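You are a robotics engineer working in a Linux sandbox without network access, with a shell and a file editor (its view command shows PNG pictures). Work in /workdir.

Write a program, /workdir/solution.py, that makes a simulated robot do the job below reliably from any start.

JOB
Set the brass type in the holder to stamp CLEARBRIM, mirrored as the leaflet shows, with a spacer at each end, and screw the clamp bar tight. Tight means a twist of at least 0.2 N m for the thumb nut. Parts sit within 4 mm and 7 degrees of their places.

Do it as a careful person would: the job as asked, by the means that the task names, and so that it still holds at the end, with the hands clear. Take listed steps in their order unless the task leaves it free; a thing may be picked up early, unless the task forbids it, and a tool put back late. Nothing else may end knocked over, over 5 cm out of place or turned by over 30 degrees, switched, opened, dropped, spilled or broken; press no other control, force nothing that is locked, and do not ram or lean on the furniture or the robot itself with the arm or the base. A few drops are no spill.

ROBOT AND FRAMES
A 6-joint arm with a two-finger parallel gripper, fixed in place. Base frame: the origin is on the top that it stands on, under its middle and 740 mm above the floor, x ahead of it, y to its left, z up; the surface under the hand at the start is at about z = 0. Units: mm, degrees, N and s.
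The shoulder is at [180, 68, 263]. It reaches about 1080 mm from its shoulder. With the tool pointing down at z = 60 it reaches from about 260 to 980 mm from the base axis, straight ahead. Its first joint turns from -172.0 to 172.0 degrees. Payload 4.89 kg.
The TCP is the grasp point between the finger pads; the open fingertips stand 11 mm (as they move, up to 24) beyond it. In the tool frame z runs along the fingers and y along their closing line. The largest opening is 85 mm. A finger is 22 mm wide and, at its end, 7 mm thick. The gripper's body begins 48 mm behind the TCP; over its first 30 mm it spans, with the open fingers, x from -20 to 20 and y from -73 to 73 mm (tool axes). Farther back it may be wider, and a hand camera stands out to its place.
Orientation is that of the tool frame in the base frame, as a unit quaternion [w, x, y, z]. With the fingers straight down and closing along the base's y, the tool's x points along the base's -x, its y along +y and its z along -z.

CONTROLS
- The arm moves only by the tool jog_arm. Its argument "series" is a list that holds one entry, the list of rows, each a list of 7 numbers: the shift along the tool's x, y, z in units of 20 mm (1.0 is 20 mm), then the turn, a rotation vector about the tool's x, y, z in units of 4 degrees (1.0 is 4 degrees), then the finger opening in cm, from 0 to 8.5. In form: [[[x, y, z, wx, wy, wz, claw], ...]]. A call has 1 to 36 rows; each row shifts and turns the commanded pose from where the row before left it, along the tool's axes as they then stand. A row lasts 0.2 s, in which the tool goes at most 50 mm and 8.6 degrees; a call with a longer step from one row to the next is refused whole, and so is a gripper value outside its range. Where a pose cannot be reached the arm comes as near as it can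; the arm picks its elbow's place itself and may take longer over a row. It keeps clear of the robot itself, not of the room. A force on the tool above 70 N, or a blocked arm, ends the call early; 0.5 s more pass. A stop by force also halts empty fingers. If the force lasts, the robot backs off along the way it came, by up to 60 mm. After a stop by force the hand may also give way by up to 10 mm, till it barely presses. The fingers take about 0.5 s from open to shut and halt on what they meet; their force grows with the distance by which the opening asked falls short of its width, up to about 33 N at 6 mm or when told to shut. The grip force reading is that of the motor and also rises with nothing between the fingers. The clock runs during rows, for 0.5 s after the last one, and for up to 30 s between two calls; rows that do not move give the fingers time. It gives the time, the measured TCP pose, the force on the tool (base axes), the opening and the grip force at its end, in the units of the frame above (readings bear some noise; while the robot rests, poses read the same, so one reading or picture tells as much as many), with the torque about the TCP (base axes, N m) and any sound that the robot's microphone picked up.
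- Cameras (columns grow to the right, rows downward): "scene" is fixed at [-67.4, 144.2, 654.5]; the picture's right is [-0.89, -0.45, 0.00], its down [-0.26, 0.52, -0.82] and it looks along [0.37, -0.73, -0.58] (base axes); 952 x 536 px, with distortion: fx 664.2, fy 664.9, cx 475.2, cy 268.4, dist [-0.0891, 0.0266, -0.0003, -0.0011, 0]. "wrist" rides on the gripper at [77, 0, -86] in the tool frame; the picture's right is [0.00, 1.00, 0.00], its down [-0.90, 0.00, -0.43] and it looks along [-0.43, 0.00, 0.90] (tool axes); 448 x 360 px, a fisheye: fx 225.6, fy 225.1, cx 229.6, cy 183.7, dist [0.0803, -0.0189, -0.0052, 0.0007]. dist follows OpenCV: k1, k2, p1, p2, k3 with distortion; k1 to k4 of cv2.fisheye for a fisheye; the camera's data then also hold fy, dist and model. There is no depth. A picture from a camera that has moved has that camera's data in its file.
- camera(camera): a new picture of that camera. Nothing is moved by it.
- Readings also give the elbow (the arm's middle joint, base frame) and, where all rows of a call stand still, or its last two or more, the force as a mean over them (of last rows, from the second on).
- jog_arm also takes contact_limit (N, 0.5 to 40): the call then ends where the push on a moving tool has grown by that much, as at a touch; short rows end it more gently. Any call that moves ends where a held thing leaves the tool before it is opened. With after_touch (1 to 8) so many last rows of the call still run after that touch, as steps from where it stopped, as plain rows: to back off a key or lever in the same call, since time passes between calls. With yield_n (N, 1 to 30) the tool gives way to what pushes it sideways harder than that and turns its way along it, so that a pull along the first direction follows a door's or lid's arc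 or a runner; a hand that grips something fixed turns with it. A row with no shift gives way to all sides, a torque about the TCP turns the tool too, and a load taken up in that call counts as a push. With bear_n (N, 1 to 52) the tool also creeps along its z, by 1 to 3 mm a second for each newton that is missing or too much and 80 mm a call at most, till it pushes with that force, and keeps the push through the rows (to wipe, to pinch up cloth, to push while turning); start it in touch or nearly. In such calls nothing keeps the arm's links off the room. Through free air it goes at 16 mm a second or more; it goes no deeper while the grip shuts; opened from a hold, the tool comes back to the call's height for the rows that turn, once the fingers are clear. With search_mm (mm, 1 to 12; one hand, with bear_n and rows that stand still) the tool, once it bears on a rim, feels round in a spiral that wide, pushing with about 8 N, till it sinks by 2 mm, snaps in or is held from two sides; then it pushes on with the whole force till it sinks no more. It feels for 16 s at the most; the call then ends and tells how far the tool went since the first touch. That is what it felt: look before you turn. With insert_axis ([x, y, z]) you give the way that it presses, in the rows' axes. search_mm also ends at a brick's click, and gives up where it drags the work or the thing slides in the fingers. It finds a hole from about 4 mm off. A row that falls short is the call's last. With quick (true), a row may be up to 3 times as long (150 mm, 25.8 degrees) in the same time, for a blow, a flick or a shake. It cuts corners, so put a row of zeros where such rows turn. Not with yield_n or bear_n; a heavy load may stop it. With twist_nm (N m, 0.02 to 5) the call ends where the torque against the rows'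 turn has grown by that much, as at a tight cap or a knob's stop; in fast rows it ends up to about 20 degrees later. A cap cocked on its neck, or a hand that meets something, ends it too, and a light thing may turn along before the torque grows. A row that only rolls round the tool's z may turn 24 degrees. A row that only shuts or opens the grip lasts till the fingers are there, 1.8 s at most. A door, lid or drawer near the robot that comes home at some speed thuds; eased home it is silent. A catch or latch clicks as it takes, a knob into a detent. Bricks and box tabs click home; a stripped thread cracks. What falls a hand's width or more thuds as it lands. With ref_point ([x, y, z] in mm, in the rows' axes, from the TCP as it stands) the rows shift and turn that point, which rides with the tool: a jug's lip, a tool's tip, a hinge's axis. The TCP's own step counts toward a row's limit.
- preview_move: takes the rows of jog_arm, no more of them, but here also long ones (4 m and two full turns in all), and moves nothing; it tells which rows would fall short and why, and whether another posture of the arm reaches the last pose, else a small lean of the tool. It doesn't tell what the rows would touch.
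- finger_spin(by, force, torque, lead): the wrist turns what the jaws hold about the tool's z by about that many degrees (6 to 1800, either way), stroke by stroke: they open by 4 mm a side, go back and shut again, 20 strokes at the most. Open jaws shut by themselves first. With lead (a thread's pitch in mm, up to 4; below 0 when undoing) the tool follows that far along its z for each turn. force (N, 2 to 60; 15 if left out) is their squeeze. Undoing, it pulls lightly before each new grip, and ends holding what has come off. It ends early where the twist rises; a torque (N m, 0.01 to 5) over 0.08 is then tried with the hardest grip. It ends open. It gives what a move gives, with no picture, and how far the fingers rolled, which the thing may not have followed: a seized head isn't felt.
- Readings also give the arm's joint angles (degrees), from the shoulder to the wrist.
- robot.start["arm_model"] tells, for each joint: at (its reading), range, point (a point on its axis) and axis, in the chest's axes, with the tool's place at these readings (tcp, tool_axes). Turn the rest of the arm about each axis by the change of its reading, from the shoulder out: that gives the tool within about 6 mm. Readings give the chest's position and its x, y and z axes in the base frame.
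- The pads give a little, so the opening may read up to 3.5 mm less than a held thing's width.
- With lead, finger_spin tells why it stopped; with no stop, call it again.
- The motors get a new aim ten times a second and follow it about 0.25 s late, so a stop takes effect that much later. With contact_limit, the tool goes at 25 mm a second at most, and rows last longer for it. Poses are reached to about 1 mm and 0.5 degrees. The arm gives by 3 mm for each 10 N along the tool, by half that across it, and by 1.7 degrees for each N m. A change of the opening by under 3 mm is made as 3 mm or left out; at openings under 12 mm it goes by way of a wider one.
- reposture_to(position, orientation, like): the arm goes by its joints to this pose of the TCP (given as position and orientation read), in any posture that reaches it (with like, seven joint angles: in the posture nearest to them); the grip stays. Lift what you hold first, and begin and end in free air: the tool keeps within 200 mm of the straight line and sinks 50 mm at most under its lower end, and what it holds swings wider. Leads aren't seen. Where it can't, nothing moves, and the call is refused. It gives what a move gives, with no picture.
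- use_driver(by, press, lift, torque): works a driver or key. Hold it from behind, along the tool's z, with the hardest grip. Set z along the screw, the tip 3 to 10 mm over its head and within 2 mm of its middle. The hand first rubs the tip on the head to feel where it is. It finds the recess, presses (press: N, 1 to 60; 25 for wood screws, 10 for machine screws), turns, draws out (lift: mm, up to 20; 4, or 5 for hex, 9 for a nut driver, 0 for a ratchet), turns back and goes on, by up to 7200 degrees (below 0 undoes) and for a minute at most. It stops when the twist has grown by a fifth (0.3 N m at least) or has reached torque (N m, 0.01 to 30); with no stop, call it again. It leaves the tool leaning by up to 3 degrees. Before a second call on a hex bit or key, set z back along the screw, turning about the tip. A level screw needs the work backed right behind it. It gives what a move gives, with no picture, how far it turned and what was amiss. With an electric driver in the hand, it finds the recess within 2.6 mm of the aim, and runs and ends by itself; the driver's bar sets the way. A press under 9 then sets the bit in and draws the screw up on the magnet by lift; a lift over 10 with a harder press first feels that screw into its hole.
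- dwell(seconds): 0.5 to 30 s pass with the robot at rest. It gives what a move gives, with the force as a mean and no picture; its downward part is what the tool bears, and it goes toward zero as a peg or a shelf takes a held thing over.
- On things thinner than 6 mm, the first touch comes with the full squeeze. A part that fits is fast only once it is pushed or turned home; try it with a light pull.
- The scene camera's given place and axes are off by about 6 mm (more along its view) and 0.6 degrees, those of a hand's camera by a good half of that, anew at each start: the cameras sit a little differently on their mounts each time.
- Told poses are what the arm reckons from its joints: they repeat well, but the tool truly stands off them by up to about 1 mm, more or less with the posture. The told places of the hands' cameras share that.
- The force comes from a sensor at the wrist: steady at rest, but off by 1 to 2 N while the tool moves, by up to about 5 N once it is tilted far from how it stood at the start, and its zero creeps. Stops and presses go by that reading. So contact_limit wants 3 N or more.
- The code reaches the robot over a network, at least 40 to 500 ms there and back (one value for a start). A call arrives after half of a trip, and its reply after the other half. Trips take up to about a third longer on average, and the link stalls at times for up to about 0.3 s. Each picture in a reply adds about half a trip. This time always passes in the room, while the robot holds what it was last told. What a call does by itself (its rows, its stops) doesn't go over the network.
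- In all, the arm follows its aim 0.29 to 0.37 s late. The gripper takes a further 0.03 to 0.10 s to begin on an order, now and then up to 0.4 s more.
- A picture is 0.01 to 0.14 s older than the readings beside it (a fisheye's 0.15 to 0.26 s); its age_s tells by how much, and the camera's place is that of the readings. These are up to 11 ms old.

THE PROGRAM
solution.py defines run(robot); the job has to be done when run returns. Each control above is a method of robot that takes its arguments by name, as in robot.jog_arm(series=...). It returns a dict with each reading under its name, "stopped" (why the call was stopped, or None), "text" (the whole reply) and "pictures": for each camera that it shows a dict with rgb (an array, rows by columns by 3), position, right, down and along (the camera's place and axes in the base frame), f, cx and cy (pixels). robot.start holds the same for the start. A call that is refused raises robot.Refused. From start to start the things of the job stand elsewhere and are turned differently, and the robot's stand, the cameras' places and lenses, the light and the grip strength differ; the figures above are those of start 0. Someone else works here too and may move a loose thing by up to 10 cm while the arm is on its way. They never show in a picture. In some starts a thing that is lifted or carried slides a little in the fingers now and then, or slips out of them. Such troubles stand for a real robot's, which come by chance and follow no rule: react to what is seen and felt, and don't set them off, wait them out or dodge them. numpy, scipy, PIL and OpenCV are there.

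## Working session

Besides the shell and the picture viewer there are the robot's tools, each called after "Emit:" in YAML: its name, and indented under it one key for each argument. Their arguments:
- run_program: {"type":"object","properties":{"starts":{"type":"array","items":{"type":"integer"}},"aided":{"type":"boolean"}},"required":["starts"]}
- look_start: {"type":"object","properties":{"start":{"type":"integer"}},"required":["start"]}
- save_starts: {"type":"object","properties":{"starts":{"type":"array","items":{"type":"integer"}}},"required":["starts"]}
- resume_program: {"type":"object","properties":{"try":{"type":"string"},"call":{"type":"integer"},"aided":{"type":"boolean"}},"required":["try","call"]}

Start 0 reads:
time: 0.0
position: [454.6, -423.5, 308.6]
orientation: [0.0, 0.001, 1.0, 0.0]
ft_force: [0.0, 0.0, 0.0]
torque: [0.0, 0.0, 0.0]
finger_gap: 85.0
gripper_force: 0.0
joint angles: [-60.4, 12.5, 0.0, 96.4, 109.0, 90.0, -60.4]
elbow: [112.0, -77.2, 678.0]
chest position: [-0.0, -0.2, 263.0]
chest axes: [[1.0, 0.0, 0.0], [0.0, 1.0, 0.0], [0.0, 0.0, 1.0]]
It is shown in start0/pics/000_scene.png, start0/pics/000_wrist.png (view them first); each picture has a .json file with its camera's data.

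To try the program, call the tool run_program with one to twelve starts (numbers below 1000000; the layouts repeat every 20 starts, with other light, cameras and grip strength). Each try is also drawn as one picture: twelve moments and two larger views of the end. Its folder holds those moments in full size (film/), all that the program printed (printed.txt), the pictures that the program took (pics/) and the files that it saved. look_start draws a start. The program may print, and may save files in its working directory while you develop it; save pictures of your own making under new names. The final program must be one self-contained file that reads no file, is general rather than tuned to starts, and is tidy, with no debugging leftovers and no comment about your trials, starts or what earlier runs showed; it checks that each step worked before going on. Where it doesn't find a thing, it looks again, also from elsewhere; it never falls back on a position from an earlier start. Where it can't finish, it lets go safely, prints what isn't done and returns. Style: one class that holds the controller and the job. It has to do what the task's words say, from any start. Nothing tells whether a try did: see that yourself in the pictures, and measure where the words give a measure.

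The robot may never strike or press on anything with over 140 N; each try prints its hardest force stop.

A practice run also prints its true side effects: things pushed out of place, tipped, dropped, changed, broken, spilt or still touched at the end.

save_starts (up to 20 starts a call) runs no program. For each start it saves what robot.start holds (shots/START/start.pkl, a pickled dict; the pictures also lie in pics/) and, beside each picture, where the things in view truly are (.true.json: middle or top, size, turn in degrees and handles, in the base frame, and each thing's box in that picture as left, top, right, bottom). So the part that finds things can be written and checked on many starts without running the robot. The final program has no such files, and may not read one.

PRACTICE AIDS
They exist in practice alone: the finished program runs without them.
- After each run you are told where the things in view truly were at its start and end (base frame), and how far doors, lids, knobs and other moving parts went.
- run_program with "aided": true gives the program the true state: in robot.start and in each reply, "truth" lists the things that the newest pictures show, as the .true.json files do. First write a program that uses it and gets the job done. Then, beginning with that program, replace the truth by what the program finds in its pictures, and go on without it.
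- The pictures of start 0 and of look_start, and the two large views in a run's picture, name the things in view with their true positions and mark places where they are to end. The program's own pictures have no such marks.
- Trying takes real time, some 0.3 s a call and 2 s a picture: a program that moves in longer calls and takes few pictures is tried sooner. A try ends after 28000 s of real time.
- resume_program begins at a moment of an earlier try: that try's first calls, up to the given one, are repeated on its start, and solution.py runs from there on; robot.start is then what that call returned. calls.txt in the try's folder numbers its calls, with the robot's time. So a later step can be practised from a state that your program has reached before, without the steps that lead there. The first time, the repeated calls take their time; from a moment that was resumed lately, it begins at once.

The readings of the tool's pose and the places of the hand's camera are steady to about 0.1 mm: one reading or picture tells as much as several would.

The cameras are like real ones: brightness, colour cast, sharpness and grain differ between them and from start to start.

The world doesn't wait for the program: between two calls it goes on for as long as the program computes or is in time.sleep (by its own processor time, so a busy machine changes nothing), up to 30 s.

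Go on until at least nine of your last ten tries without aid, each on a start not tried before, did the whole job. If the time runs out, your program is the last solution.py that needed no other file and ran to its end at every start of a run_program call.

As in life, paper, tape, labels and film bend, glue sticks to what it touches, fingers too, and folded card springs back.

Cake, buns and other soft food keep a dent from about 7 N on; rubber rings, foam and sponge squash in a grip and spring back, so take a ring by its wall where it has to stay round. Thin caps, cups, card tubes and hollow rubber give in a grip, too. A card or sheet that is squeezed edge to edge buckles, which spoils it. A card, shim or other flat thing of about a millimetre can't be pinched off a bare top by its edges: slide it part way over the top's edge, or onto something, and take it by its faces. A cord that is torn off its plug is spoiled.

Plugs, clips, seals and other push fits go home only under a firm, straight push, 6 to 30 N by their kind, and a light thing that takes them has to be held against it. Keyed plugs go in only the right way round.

```bash
cd /workdir; ls -laR . | head -50; cat start0/pics/*.json
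```

```text
.:
total 16
drwxr-xr-x  4 agent agent 4096 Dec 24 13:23 .
drwxr-xr-x 22 root  root  4096 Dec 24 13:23 ..
drwxr-xr-x  2 agent agent 4096 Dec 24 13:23 pics
drwxr-xr-x  3 agent agent 4096 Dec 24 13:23 start0

./pics:
total 8
drwxr-xr-x 2 agent agent 4096 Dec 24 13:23 .
drwxr-xr-x 4 agent agent 4096 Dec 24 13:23 ..

./start0:
total 12
drwxr-xr-x 3 agent agent 4096 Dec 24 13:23 .
drwxr-xr-x 4 agent agent 4096 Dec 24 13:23 ..
drwxr-xr-x 2 agent agent 4096 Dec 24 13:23 pics

./start0/pics:
total 872
drwxr-xr-x 2 agent agent   4096 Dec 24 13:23 .
drwxr-xr-x 3 agent agent   4096 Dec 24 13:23 ..
-rw-r--r-- 1 agent agent    276 Jan  1  1970 000_scene.json
-rw-r--r-- 1 agent agent 612970 Jan  1  1970 000_scene.png
-rw-r--r-- 1 agent agent    262 Jan  1  1970 000_wrist.json
-rw-r--r-- 1 agent agent 258078 Jan  1  1970 000_wrist.png
{"position": [-67.4, 144.2, 654.5], "right": [-0.8923, -0.4515, 0.0], "down": [-0.2614, 0.5166, -0.8154], "along": [0.3681, -0.7276, -0.5789], "f": 664.2, "cx": 475.2, "cy": 268.4, "fy": 664.9, "dist": [-0.0891, 0.0266, -0.0003, -0.0011, 0], "model": "radial", "age_s": 0.023}{"position": [378.1, -421.7, 393.6], "right": [0.0, 1.0, 0.0001], "down": [0.9026, -0.0001, 0.4303], "along": [0.4303, 0.0, -0.9026], "f": 225.6, "cx": 229.6, "cy": 183.7, "fy": 225.1, "dist": [0.0803, -0.0189, -0.0052, 0.0007], "model": "fisheye", "age_s": 0.2}
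```

View /workdir/start0/pics/000_scene.png

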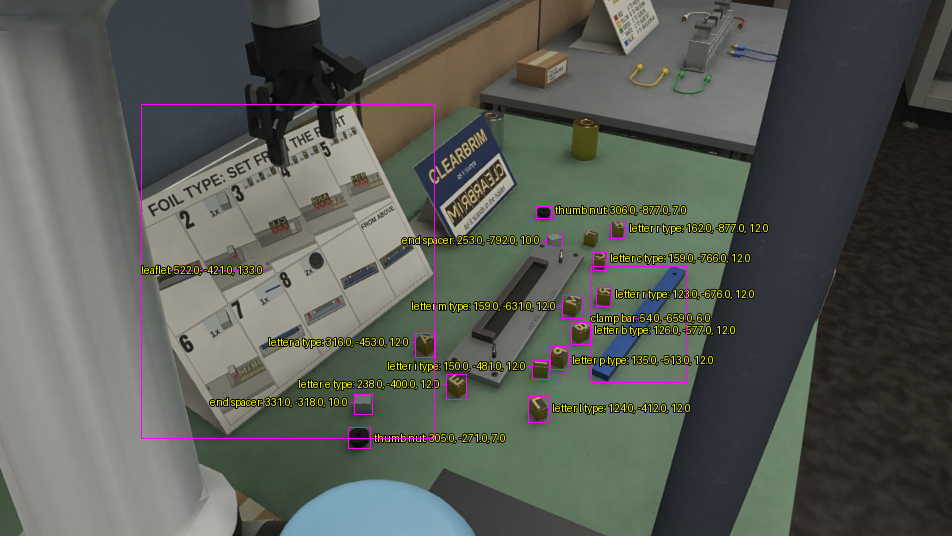

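View /workdir/start0/pics/000_wrist.png

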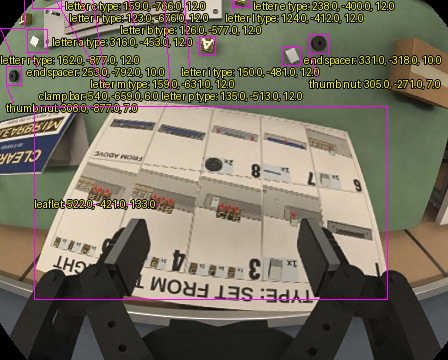

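Emit:
save_starts:
  starts: [0,1,2,3,4,5,6,7,8,9,10,11,12,13,14,15,16,17,18,19]

```text
shots/0: start.pkl, pics/000_scene.true.json, pics/000_wrist.true.json
shots/1: start.pkl, pics/000_scene.true.json, pics/000_wrist.true.json
shots/2: start.pkl, pics/000_scene.true.json, pics/000_wrist.true.json
shots/3: start.pkl, pics/000_scene.true.json, pics/000_wrist.true.json
shots/4: start.pkl, pics/000_scene.true.json, pics/000_wrist.true.json
shots/5: start.pkl, pics/000_scene.true.json, pics/000_wrist.true.json
shots/6: start.pkl, pics/000_scene.true.json, pics/000_wrist.true.json
shots/7: start.pkl, pics/000_scene.true.json, pics/000_wrist.true.json
shots/8: start.pkl, pics/000_scene.true.json, pics/000_wrist.true.json
shots/9: start.pkl, pics/000_scene.true.json, pics/000_wrist.true.json
shots/10: start.pkl, pics/000_scene.true.json, pics/000_wrist.true.json
shots/11: start.pkl, pics/000_scene.true.json, pics/000_wrist.true.json
shots/12: start.pkl, pics/000_scene.true.json, pics/000_wrist.true.json
shots/13: start.pkl, pics/000_scene.true.json, pics/000_wrist.true.json
shots/14: start.pkl, pics/000_scene.true.json, pics/000_wrist.true.json
shots/15: start.pkl, pics/000_scene.true.json, pics/000_wrist.true.json
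shots/16: start.pkl, pics/000_scene.true.json, pics/000_wrist.true.json
shots/17: start.pkl, pics/000_scene.true.json, pics/000_wrist.true.json
shots/18: start.pkl, pics/000_scene.true.json, pics/000_wrist.true.json
shots/19: start.pkl, pics/000_scene.true.json, pics/000_wrist.true.json
```

```bash
cd /workdir; nproc; free -g; python3 -c "import cv2, numpy, scipy, PIL, sys; print(cv2.__version__, numpy.__version__, scipy.__version__, PIL.__version__, sys.version)"; pip list 2>/dev/null; fc-list | head -30
```

```text
2
               total        used        free      shared  buff/cache   available
Mem:               3           0           3           0           0           3
Swap:              0           0           0
4.12.0 2.3.5 1.16.1 12.3.0 3.13.15 (main, Aug  5 2026, 12:25:43) [GCC 15.3.0]bash: fc-list: command not found
```

```bash
cd /workdir; ls -la shots/0 shots/0/pics; python3 -c "
import pickle, json
s=pickle.load(open('shots/0/start.pkl','rb'))
for k,v in s.items():
    if k=='pictures':
        for c,p in v.items():
            print(c,{a:(b if a!='rgb' else b.shape) for a,b in p.items()})
    else: print(k,':',v)
for t in json.load(open('shots/0/pics/000_scene.true.json')): print(t)
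"; cat shots/0/pics/000_scene.true.json | head -c 1500
```

```text
shots/0:
total 1984
drwxr-xr-x  3 agent agent    4096 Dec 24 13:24 .
drwxr-xr-x 22 agent agent    4096 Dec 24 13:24 ..
drwxr-xr-x  2 agent agent    4096 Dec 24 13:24 pics
-rw-r--r--  1 agent agent 2017553 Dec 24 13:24 start.pkl

shots/0/pics:
total 868
drwxr-xr-x 2 agent agent   4096 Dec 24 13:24 .
drwxr-xr-x 3 agent agent   4096 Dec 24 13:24 ..
-rw-r--r-- 1 agent agent    276 Jan  1  1970 000_scene.json
-rw-r--r-- 1 agent agent 614470 Jan  1  1970 000_scene.png
-rw-r--r-- 1 agent agent   2709 Jan  1  1970 000_scene.true.json
-rw-r--r-- 1 agent agent    262 Jan  1  1970 000_wrist.json
-rw-r--r-- 1 agent agent 242026 Jan  1  1970 000_wrist.png
-rw-r--r-- 1 agent agent   2680 Jan  1  1970 000_wrist.true.json
stopped : None
text : time: 0.0
position: [454.6, -423.5, 308.6]
orientation: [0.0, 0.001, 1.0, 0.0]
ft_force: [0.0, 0.0, 0.0]
torque: [0.0, 0.0, 0.0]
finger_gap: 85.0
gripper_force: 0.0
joint angles: [-60.4, 12.5, 0.0, 96.4, 109.0, 90.0, -60.4]
elbow: [112.0, -77.2, 678.0]
chest position: [-0.0, -0.2, 263.0]
chest axes: [[1.0, 0.0, 0.0], [0.0, 1.0, 0.0], [0.0, 0.0, 1.0]]
time : 0.0
position : [454.6, -423.5, 308.6]
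orientation : [0.0, 0.001, 1.0, 0.0]
ft_force : [0.0, 0.0, 0.0]
torque : [0.0, 0.0, 0.0]
finger_gap : 85.0
gripper_force : 0.0
joint angles : [-60.4, 12.5, 0.0, 96.4, 109.0, 90.0, -60.4]
elbow : [112.0, -77.2, 678.0]
chest position : [-0.0, -0.2, 263.0]
chest axes : [[1.0, 0.0, 0.0], [0.0, 1.0, 0.0], [0.0, 0.0, 1.0]]
scene {'position': array([-67.4, 144.2, 654.5]), 'right': array([-0.8923, -0.4515,  0.    ]), 'down': array([-0.2614,  0.5166, -0.8154]), 'along': array([ 0.3681, -0.7276, -0.5789]), 'f': 664.2, 'cx': 475.2, 'cy': 268.4, 'fy': 664.9, 'dist': array([-0.0891,  0.0266, -0.0003, -0.0011,  0.    ]), 'model': 'radial', 'age_s': 0.023, 'rgb': (536, 952, 3)}
wrist {'position': array([ 378.1, -421.7,  393.6]), 'right': array([0.e+00, 1.e+00, 1.e-04]), 'down': array([ 9.026e-01, -1.000e-04,  4.303e-01]), 'along': array([ 0.4303,  0.    , -0.9026]), 'f': 225.6, 'cx': 229.6, 'cy': 183.7, 'fy': 225.1, 'dist': array([ 0.0803, -0.0189, -0.0052,  0.0007]), 'model': 'fisheye', 'age_s': 0.2, 'rgb': (360, 448, 3)}
arm_model : {'at': [-60.43, 12.52, 0.0, 96.43, 108.97, 89.98, -60.37], 'range': [[-170.0, 170.0], [-95.0, 112.0], [0.0, 0.0], [2.0, 164.0], [-66.0, 273.0], [-170.0, 170.0], [-175.0, 175.0]], 'point': [[60.0, 0.0, 0.0], [180.0, 68.1, 0.0], [180.0, 68.1, 0.0], [111.6, -76.7, 414.9], [294.5, -399.1, 287.7], [405.0, -336.4, 287.7], [454.4, -423.4, 187.7]], 'axis': [[0.0, 0.0, 1.0], [0.8697, 0.4936, 0.0], [0.0, 0.0, 0.0], [0.8697, 0.4936, 0.0], [-0.8697, -0.4936, 0.0], [-0.4936, 0.8697, -0.0005], [0.0006, -0.0002, -1.0]], 'slides': [False, False, False, False, False, False, False], 'tcp': [454.5, -423.5, 45.7], 'tool_axes': [[-1.0, 0.0009, -0.0006], [0.0009, 1.0, -0.0002], [0.0006, -0.0002, -1.0]]}
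time_s
things
{"time_s": 0.0, "things": [{"name": "end spacer", "centre": [331.0, -318.0, 10.0], "size": [16.0, 21.0, 19.0], "yaw": -61.0, "tilt": 0, "foot_top_z": [0.0, 19.0], "box": [354, 394, 372, 414]}, {"name": "letter c type", "centre": [159.0, -766.0, 12.0], "size": [18.0, 21.0, 23.0], "yaw": -169.0, "tilt": 0, "foot_top_z": [0.0, 23.0], "box": [593, 252, 606, 270]}, {"name": "letter l type", "centre": [124.0, -412.0, 12.0], "size": [15.0, 21.0, 23.0], "yaw": 54.0, "tilt": 0, "foot_top_z": [0.0, 23.0], "box": [528, 396, 548, 422]}, {"name": "letter e type", "centre": [238.0, -400.0, 12.0], "size": [16.0, 21.0, 23.0], "yaw": 73.0, "tilt": 0, "foot_top_z": [0.0, 23.0], "box": [446, 374, 466, 399]}, {"name": "letter a type", "centre": [316.0, -453.0, 12.0], "size": [20.0, 21.0, 23.0], "yaw": -104.0, "tilt": 0, "foot_top_z": [0.0, 23.0], "box": [415, 333, 435, 357]}, {"name": "letter r type", "centre": [123.0, -676.0, 12.0], "size": [17.0, 21.0, 23.0], "yaw": -77.0, "tilt": 0, "foot_top_z": [0.0, 23.0], "box": [596, 287, 611, 306]}, {"name": "letter b type", "centre": [126.0, -577.0, 12.0], "size": [17.0, 21.0, 23.0], "yaw": -30.0, "tilt": 0, "foot_top_z": [0.0, 23.0], "box": [571, 322, 590, 344]}, {"name": "letter r type", "centre": [162.0, -877.0, 12.0], "size": [17.0, 21.0, 23.0], "yaw": -149.0, "tilt": 0, "foot_top_z": [0.0, 23.0], "box": [611, 221, 625, 238]}, {"name": "letter i type", "centre": [150.0, -481.0, 12.0], "size": [12.0, 21.0, 23.0], "yaw": -74.0, "tilt": 0, "foot_top_z
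```

```bash
cd /workdir; python3 -c "
import pickle, json
for s in range(20):
    d={}
    for cam in ('scene','wrist'):
        for t in json.load(open(f'shots/{s}/pics/000_{cam}.true.json'))['things']:
            d[(t['name'],tuple(t.get('centre',t.get('top',[]))))]=t
    st=pickle.load(open(f'shots/{s}/start.pkl','rb'))
    print('==',s, st['position'], st['orientation'], st['pictures']['scene']['position'], st['pictures']['scene']['along'], st['chest position'])
    if s<3:
      for k in sorted(d):
        t=dict(d[k]); t.pop('box'); print('  ',t)
    else:
      print('  ', [(k[0].replace('letter ','').replace(' type',''),int(k[1][0]),int(k[1][1])) for k in sorted(d)])
"
```

```text
== 0 [454.6, -423.5, 308.6] [0.0, 0.001, 1.0, 0.0] [-67.4 144.2 654.5] [ 0.3681 -0.7276 -0.5789] [-0.0, -0.2, 263.0]
   {'name': 'clamp bar', 'centre': [54.0, -659.0, 6.0], 'size': [297.0, 26.0, 12.0], 'yaw': -98.0, 'tilt': 0, 'foot_top_z': [0.0, 12.0]}
   {'name': 'end spacer', 'centre': [253.0, -792.0, 10.0], 'size': [16.0, 21.0, 19.0], 'yaw': -39.0, 'tilt': 0, 'foot_top_z': [0.0, 19.0]}
   {'name': 'end spacer', 'centre': [331.0, -318.0, 10.0], 'size': [16.0, 21.0, 19.0], 'yaw': -61.0, 'tilt': 0, 'foot_top_z': [0.0, 19.0]}
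   {'name': 'leaflet', 'centre': [522.0, -421.0, 133.0], 'size': [420.0, 193.0, 265.0], 'yaw': -98.0, 'tilt': 0, 'foot_top_z': [0.0, 265.0]}
   {'name': 'letter a type', 'centre': [316.0, -453.0, 12.0], 'size': [20.0, 21.0, 23.0], 'yaw': -104.0, 'tilt': 0, 'foot_top_z': [0.0, 23.0]}
   {'name': 'letter b type', 'centre': [126.0, -577.0, 12.0], 'size': [17.0, 21.0, 23.0], 'yaw': -30.0, 'tilt': 0, 'foot_top_z': [0.0, 23.0]}
   {'name': 'letter c type', 'centre': [159.0, -766.0, 12.0], 'size': [18.0, 21.0, 23.0], 'yaw': -169.0, 'tilt': 0, 'foot_top_z': [0.0, 23.0]}
   {'name': 'letter e type', 'centre': [238.0, -400.0, 12.0], 'size': [16.0, 21.0, 23.0], 'yaw': 73.0, 'tilt': 0, 'foot_top_z': [0.0, 23.0]}
   {'name': 'letter i type', 'centre': [150.0, -481.0, 12.0], 'size': [12.0, 21.0, 23.0], 'yaw': -74.0, 'tilt': 0, 'foot_top_z': [0.0, 23.0]}
   {'name': 'letter l type', 'centre': [124.0, -412.0, 12.0], 'size': [15.0, 21.0, 23.0], 'yaw': 54.0, 'tilt': 0, 'foot_top_z': [0.0, 23.0]}
   {'name': 'letter m type', 'centre': [159.0, -631.0, 12.0], 'size': [23.0, 21.0, 23.0], 'yaw': -93.0, 'tilt': 0, 'foot_top_z': [0.0, 23.0]}
   {'name': 'letter p type', 'centre': [135.0, -513.0, 12.0], 'size': [16.0, 21.0, 23.0], 'yaw': -94.0, 'tilt': 0, 'foot_top_z': [0.0, 23.0]}
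   {'name': 'letter r type', 'centre': [123.0, -676.0, 12.0], 'size': [17.0, 21.0, 23.0], 'yaw': -77.0, 'tilt': 0, 'foot_top_z': [0.0, 23.0]}
   {'name': 'letter r type', 'centre': [162.0, -877.0, 12.0], 'size': [17.0, 21.0, 23.0], 'yaw': -149.0, 'tilt': 0, 'foot_top_z': [0.0, 23.0]}
   {'name': 'thumb nut', 'centre': [305.0, -271.0, 7.0], 'size': [26.0, 26.0, 13.0], 'yaw': 20.0, 'tilt': 0, 'foot_top_z': [0.0, 13.0]}
   {'name': 'thumb nut', 'centre': [306.0, -877.0, 7.0], 'size': [26.0, 26.0, 13.0], 'yaw': 108.0, 'tilt': 0, 'foot_top_z': [0.0, 13.0]}
== 1 [399.0, -432.5, 314.8] [0.0, -0.001, 1.0, -0.001] [ 608.2   45.2 1054.4] [ 0.054  -0.1968 -0.979 ] [-0.1, -0.0, 263.2]
   {'name': 'clamp bar', 'centre': [535.0, -38.0, 6.0], 'size': [297.0, 26.0, 12.0], 'yaw': 171.0, 'tilt': 0, 'foot_top_z': [0.0, 12.0]}
   {'name': 'end spacer', 'centre': [290.0, -228.0, 10.0], 'size': [16.0, 21.0, 19.0], 'yaw': 88.0, 'tilt': 0, 'foot_top_z': [0.0, 19.0]}
   {'name': 'end spacer', 'centre': [686.0, -334.0, 10.0], 'size': [16.0, 21.0, 19.0], 'yaw': -68.0, 'tilt': 0, 'foot_top_z': [0.0, 19.0]}
   {'name': 'letter a type', 'centre': [796.0, -346.0, 12.0], 'size': [20.0, 21.0, 23.0], 'yaw': -165.0, 'tilt': 0, 'foot_top_z': [0.0, 23.0]}
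   {'name': 'letter b type', 'centre': [509.0, -119.0, 12.0], 'size': [17.0, 21.0, 23.0], 'yaw': -82.0, 'tilt': 0, 'foot_top_z': [0.0, 23.0]}
   {'name': 'letter c type', 'centre': [369.0, -152.0, 12.0], 'size': [18.0, 21.0, 23.0], 'yaw': 143.0, 'tilt': 0, 'foot_top_z': [0.0, 23.0]}
   {'name': 'letter e type', 'centre': [743.0, -238.0, 12.0], 'size': [16.0, 21.0, 23.0], 'yaw': -156.0, 'tilt': 0, 'foot_top_z': [0.0, 23.0]}Traceback (most recent call last):
  File "<string>", line 12, in <module>
    t=dict(d[k]); t.pop('box'); print('  ',t)
                  ~~~~~^^^^^^^
KeyError: 'box'
```

```bash
cd /workdir; mkdir -p dev; python3 -c "
import cv2, numpy as np
ims=[cv2.resize(cv2.imread(f'shots/{s}/pics/000_scene.png'),None,fx=0.66,fy=0.66,interpolation=cv2.INTER_AREA) for s in range(20)]
for k in range(2):
  a=ims[k*10:k*10+10]+[ims[0]*0]*2
  cv2.imwrite(f'dev/m{k}.png',np.vstack([np.hstack(a[i*3:i*3+3]) for i in range(4)]))
im=cv2.imread('shots/0/pics/000_scene.png')
cv2.imwrite('dev/z.png',cv2.resize(im[90:460,130:720],None,fx=3,fy=3,interpolation=cv2.INTER_CUBIC))
"
```

```text
(no output)
```

```bash
cd /workdir; python3 -c "
import pickle, json
for s in range(20):
    d={}
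    for cam in ('scene','wrist'):
        for t in json.load(open(f'shots/{s}/pics/000_{cam}.true.json'))['things']:
            d[(t['name'],tuple(t.get('centre',t.get('top',[]))))]=t
    st=pickle.load(open(f'shots/{s}/start.pkl','rb'))
    print('==',s, st['position'], st['orientation'], st['pictures']['scene']['position'], st['pictures']['scene']['along'], st['chest position'])
    print('  ', ' '.join('%s(%d,%d,%d|%d)'%(k[0].replace('letter ','').replace(' type',''),k[1][0],k[1][1],k[1][2],d[k].get('yaw',999)) for k in sorted(d)))
"
```

```text
== 0 [454.6, -423.5, 308.6] [0.0, 0.001, 1.0, 0.0] [-67.4 144.2 654.5] [ 0.3681 -0.7276 -0.5789] [-0.0, -0.2, 263.0]
   clamp bar(54,-659,6|-98) end spacer(253,-792,10|-39) end spacer(331,-318,10|-61) leaflet(522,-421,133|-98) a(316,-453,12|-104) b(126,-577,12|-30) c(159,-766,12|-169) e(238,-400,12|73) i(150,-481,12|-74) l(124,-412,12|54) m(159,-631,12|-93) p(135,-513,12|-94) r(123,-676,12|-77) r(162,-877,12|-149) thumb nut(305,-271,7|20) thumb nut(306,-877,7|108)
== 1 [399.0, -432.5, 314.8] [0.0, -0.001, 1.0, -0.001] [ 608.2   45.2 1054.4] [ 0.054  -0.1968 -0.979 ] [-0.1, -0.0, 263.2]
   clamp bar(535,-38,6|171) end spacer(290,-228,10|88) end spacer(686,-334,10|-68) a(796,-346,12|-165) b(509,-119,12|-82) c(369,-152,12|143) e(743,-238,12|-156) i(751,-183,12|150) l(738,-127,12|-64) m(531,-162,12|166) r(423,-139,12|154) r(472,-164,12|162) t(325,-195,12|-180) proof card(320,-459,72|-180) thumb nut(256,-355,7|-70) thumb nut(900,-337,7|-174)
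== 2 [484.4, -234.2, 284.5] [0.0, 0.0, 1.0, -0.001] [ 634.3   43.5 1062. ] [ 0.0464 -0.1828 -0.9821] [0.1, 0.1, 263.0]
   clamp bar(706,10,6|18) end spacer(297,-336,10|49) end spacer(772,-153,10|-104) a(795,-301,12|-114) b(637,-174,12|-162) c(586,-169,12|-134) e(708,-359,12|-178) i(754,-286,12|157) l(733,-128,12|90) m(580,-92,12|-29) r(452,-160,12|-7) r(535,-129,12|149) t(375,-195,12|-180) proof card(370,-459,72|-180) thumb nut(377,-310,7|-1) thumb nut(840,-110,7|152)
== 3 [192.9, -474.8, 324.4] [0.0, 0.0, 1.0, 0.0] [ 653.9 -520.8  970.6] [-0.2472 -0.0741 -0.9661] [-0.1, 0.0, 262.9]
   clamp bar(388,-377,6|142) end spacer(65,-528,10|169) end spacer(556,-765,10|173) a(345,-837,12|21) b(263,-484,12|159) c(233,-408,12|162) e(321,-755,12|125) i(288,-780,12|-76) l(417,-736,12|-64) m(300,-527,12|145) p(390,-581,12|131) r(208,-455,12|73) r(322,-485,12|30) t(127,-403,12|135) thumb nut(178,-280,7|-58) thumb nut(533,-645,7|-79)
== 4 [329.1, 491.6, 340.9] [0.0, 0.0, 1.0, -0.001] [-145.3  489.9 1030.8] [ 0.2027  0.2231 -0.9535] [-0.1, -0.0, 262.9]
   clamp bar(-36,544,6|-98) end spacer(169,340,10|167) end spacer(217,822,10|-84) leaflet(429,772,133|-90) a(244,866,12|-117) b(27,557,12|-92) c(33,413,12|-68) e(55,845,12|-155) i(116,799,12|62) l(60,791,12|63) m(24,502,12|-91) r(74,509,12|-144) r(187,437,12|94) proof card(359,370,72|-90) thumb nut(-5,812,7|91) thumb nut(277,582,7|-47)
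== 5 [437.1, 11.2, 346.2] [0.0, -0.001, 1.0, -0.001] [ 733.9  102.5 1024.1] [-0.0488 -0.262  -0.9638] [0.2, 0.0, 263.0]
   clamp bar(595,25,6|130) end spacer(348,-113,10|-155) end spacer(760,-327,10|177) a(845,-324,12|-58) b(624,-159,12|-166) c(457,-90,12|-107) e(837,-227,12|-13) i(738,-163,12|5) l(779,-60,12|159) m(569,-175,12|-173) p(687,-135,12|176) r(422,-174,12|154) r(506,-139,12|-169) t(375,-195,12|-180) thumb nut(374,-274,7|-80) thumb nut(900,-186,7|40)
== 6 [533.4, -337.6, 253.3] [0.0, 0.0, 1.0, 0.0] [ 460.3 -426.5 1063.8] [-0.0943 -0.1977 -0.9757] [-0.2, 0.0, 263.0]
   clamp bar(397,-415,6|-26) end spacer(72,-347,10|-49) end spacer(544,-749,10|68) a(389,-888,12|-98) b(371,-531,12|-92) c(191,-385,12|-80) e(284,-800,12|-93) i(453,-701,12|-83) l(423,-761,12|-16) m(304,-518,12|-57) p(390,-581,12|131) r(149,-320,12|54) r(281,-473,12|131) thumb nut(259,-749,7|-19) thumb nut(436,-603,7|-11)
== 7 [337.0, -299.9, 331.2] [0.0, 0.0, 1.0, 0.0] [  -76.1 -1051.3   802.5] [ 0.3415  0.5671 -0.7496] [-0.1, 0.1, 263.0]
   clamp bar(88,-556,6|-72) end spacer(289,-242,10|-169) end spacer(417,-823,10|-166) leaflet(525,-374,133|-86) a(369,-399,12|-177) b(218,-607,12|179) c(183,-670,12|-23) e(282,-293,12|-5) i(178,-420,12|98) l(258,-343,12|24) m(206,-543,12|-63) p(185,-463,12|-94) r(356,-496,12|-134) r(368,-704,12|-82) thumb nut(154,-233,7|-83) thumb nut(203,-830,7|-3)
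== 8 [454.3, 188.4, 250.9] [0.0, 0.0, 1.0, 0.0] [ 772.4  129.  1046.5] [-0.0926 -0.2597 -0.9612] [-0.1, 0.1, 263.1]
   clamp bar(557,-21,6|8) end spacer(300,-57,10|4) end spacer(822,-134,10|178) a(784,-284,12|30) b(640,-166,12|3) c(435,-162,12|69) e(782,-128,12|-48) i(865,-195,12|0) l(787,-211,12|127) m(572,-151,12|158) r(553,-292,12|-119) r(613,-120,12|-177) thumb nut(271,-324,7|39) thumb nut(939,-161,7|-130)
== 9 [449.3, -114.9, 345.3] [0.0, -0.001, 1.0, -0.001] [ 777.4   88.6 1018.2] [-0.1568 -0.2383 -0.9584] [0.1, 0.1, 263.2]
   clamp bar(435,33,6|-8) end spacer(311,-218,10|62) end spacer(821,-294,10|-34) a(663,-285,12|-150) b(583,-102,12|11) c(373,-43,12|71) e(739,-190,12|155) i(647,-30,12|167) l(683,9,12|159) m(545,-53,12|16) p(637,-85,12|176) r(414,-261,12|-141) r(451,-123,12|16) t(325,-145,12|-180) thumb nut(583,-240,7|119) thumb nut(804,-89,7|42)
== 10 [617.2, 128.0, 267.4] [0.0, 0.0, 1.0, 0.0] [805.8 147.8 947.2] [-0.1439 -0.2793 -0.9494] [-0.2, 0.0, 263.1]
   clamp bar(596,74,6|-163) end spacer(322,-90,10|-94) end spacer(881,-94,10|-159) a(785,-231,12|-155) b(642,-40,12|177) c(464,-83,12|-81) e(897,-144,12|38) i(773,-109,12|152) l(837,-99,12|-94) m(567,-96,12|-147) p(687,-85,12|176) r(432,-268,12|93) r(520,-104,12|116) t(375,-145,12|-180) thumb nut(336,-49,7|-158) thumb nut(594,-258,7|-2)
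== 11 [441.0, -201.7, 348.9] [-0.001, -0.001, 1.0, -0.001] [ 620.6  150.2 1025.3] [-0.0353 -0.3116 -0.9495] [0.1, 0.2, 263.1]
   clamp bar(500,-10,6|-10) end spacer(228,-47,10|-50) end spacer(868,-315,10|175) a(668,-309,12|-74) b(461,-171,12|-167) c(341,-140,12|77) e(800,-276,12|-170) i(754,-84,12|146) l(709,-51,12|10) m(531,-91,12|-146) p(637,-135,12|176) r(379,-316,12|150) r(514,-139,12|-47) t(325,-195,12|-180) thumb nut(505,-287,7|125) thumb nut(699,-147,7|-172)
== 12 [495.6, -388.4, 305.0] [0.0, 0.001, 1.0, 0.001] [1228.4   57.1  678.8] [-0.6816 -0.3527 -0.6411] [0.1, 0.2, 263.0]
   clamp bar(461,-75,6|11) end spacer(319,-391,10|-158) end spacer(850,-411,10|-162) a(759,-377,12|35) b(562,-217,12|154) c(360,-192,12|152) e(656,-363,12|107) i(805,-335,12|109) l(678,-117,12|-171) m(475,-223,12|155) r(448,-398,12|-134) r(470,-165,12|90) t(325,-245,12|-180) proof card(320,-509,72|-180) thumb nut(540,-376,7|141) thumb nut(896,-249,7|-78)
== 13 [459.1, 4.4, 322.5] [0.0, -0.001, 1.0, -0.001] [ 719.8  -75.5 1011. ] [-0.1777 -0.1918 -0.9652] [-0.1, -0.1, 262.9]
   clamp bar(370,-59,6|159) end spacer(162,-327,10|170) end spacer(818,-368,10|-46) a(583,-453,12|8) b(547,-210,12|98) c(270,-312,12|-80) e(747,-334,12|7) i(701,-176,12|76) l(705,-267,12|12) m(511,-155,12|100) p(587,-185,12|176) r(231,-204,12|-52) r(322,-151,12|-5) t(275,-245,12|-180) thumb nut(317,-391,7|-4) thumb nut(476,-395,7|70)
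== 14 [593.1, -76.4, 311.4] [0.0, 0.0, 1.0, 0.0] [ 535.1  317.  1339.8] [-0.0043 -0.3628 -0.9319] [0.0, 0.0, 262.7]
   clamp bar(576,7,6|-37) end spacer(202,-184,10|-150) end spacer(708,-287,10|-46) a(766,-342,12|16) b(575,-173,12|31) c(438,-296,12|39) e(790,-170,12|133) i(699,-142,12|50) l(736,-219,12|-134) m(519,-131,12|-157) p(637,-135,12|176) r(263,-161,12|-23) r(382,-173,12|164) t(325,-195,12|-180) thumb nut(348,-59,7|-106) thumb nut(767,-90,7|-64)
== 15 [464.6, 99.1, 320.8] [0.0, 0.0, 1.0, 0.0] [ 748.1   36.9 1021.1] [-0.0312 -0.2273 -0.9733] [0.0, 0.0, 262.9]
   clamp bar(662,-50,6|-7) end spacer(336,-364,10|-84) end spacer(957,-260,10|-58) a(896,-299,12|59) b(620,-118,12|-160) c(459,-43,12|-102) e(831,-342,12|-82) i(744,-159,12|165) l(804,-150,12|-160) m(576,-122,12|-114) p(687,-135,12|176) r(403,-246,12|-179) r(560,-167,12|38) t(375,-195,12|-180) thumb nut(440,-172,7|104) thumb nut(911,-135,7|-123)
== 16 [422.6, -382.9, 262.2] [0.0, -0.001, 1.0, 0.0] [ 454.4  205.9 1050.8] [ 0.0777 -0.3484 -0.9341] [0.0, 0.1, 263.0]
   clamp bar(554,34,6|175) end spacer(367,-162,10|82) end spacer(791,-243,10|-132) leaflet(703,-492,133|178) a(677,-250,12|-50) b(574,-117,12|120) c(329,-39,12|-59) e(742,-232,12|153) i(733,-68,12|138) l(747,-158,12|-141) m(489,-69,12|152) r(328,-222,12|-84) r(443,-82,12|-41) proof card(320,-409,72|-180) thumb nut(174,-266,7|-165) thumb nut(557,-275,7|-100)
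== 17 [503.6, -112.0, 289.1] [0.0, 0.0, 1.0, 0.0] [ 902.    60.  1014.7] [-0.1535 -0.1533 -0.9762] [0.1, -0.0, 263.0]
   clamp bar(439,42,6|32) end spacer(384,-221,10|144) end spacer(906,-58,10|-148) a(691,-305,12|167) b(581,-115,12|165) c(540,-246,12|-93) e(705,-259,12|20) i(725,-122,12|1) l(749,-32,12|-75) m(534,-79,12|-104) p(687,-85,12|176) r(318,-173,12|148) r(479,-74,12|78) t(375,-145,12|-180) thumb nut(441,-248,7|-110) thumb nut(801,-189,7|-33)
== 18 [357.2, -330.7, 327.0] [0.0, 0.0, 1.0, 0.0] [ 742.6  188.3 1003.2] [-0.108  -0.3649 -0.9247] [-0.1, 0.0, 263.0]
   clamp bar(479,-13,6|169) end spacer(373,-148,10|50) end spacer(807,-119,10|-37) a(783,-285,12|-150) b(546,-87,12|-174) c(485,-294,12|-61) e(701,-301,12|-113) i(730,-156,12|149) l(789,-167,12|126) m(601,-110,12|-90) r(304,-197,12|125) r(452,-104,12|-147) t(375,-195,12|-180) proof card(370,-459,72|-180) thumb nut(360,-334,7|171) thumb nut(554,-307,7|-122)
== 19 [457.3, -44.3, 299.6] [0.0, -0.001, 1.0, 0.0] [804.5  -8.3 978.5] [-0.2076 -0.2501 -0.9457] [0.0, 0.1, 262.9]
   clamp bar(551,-108,6|174) end spacer(281,-209,10|-134) end spacer(854,-391,10|-49) a(762,-342,12|177) b(567,-215,12|-63) c(376,-211,12|-78) e(763,-256,12|50) i(815,-346,12|-164) l(721,-193,12|-148) m(528,-171,12|172) p(637,-185,12|176) r(307,-389,12|-150) r(462,-340,12|-163) t(325,-245,12|-180) thumb nut(360,-309,7|-153) thumb nut(551,-364,7|-48)
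```

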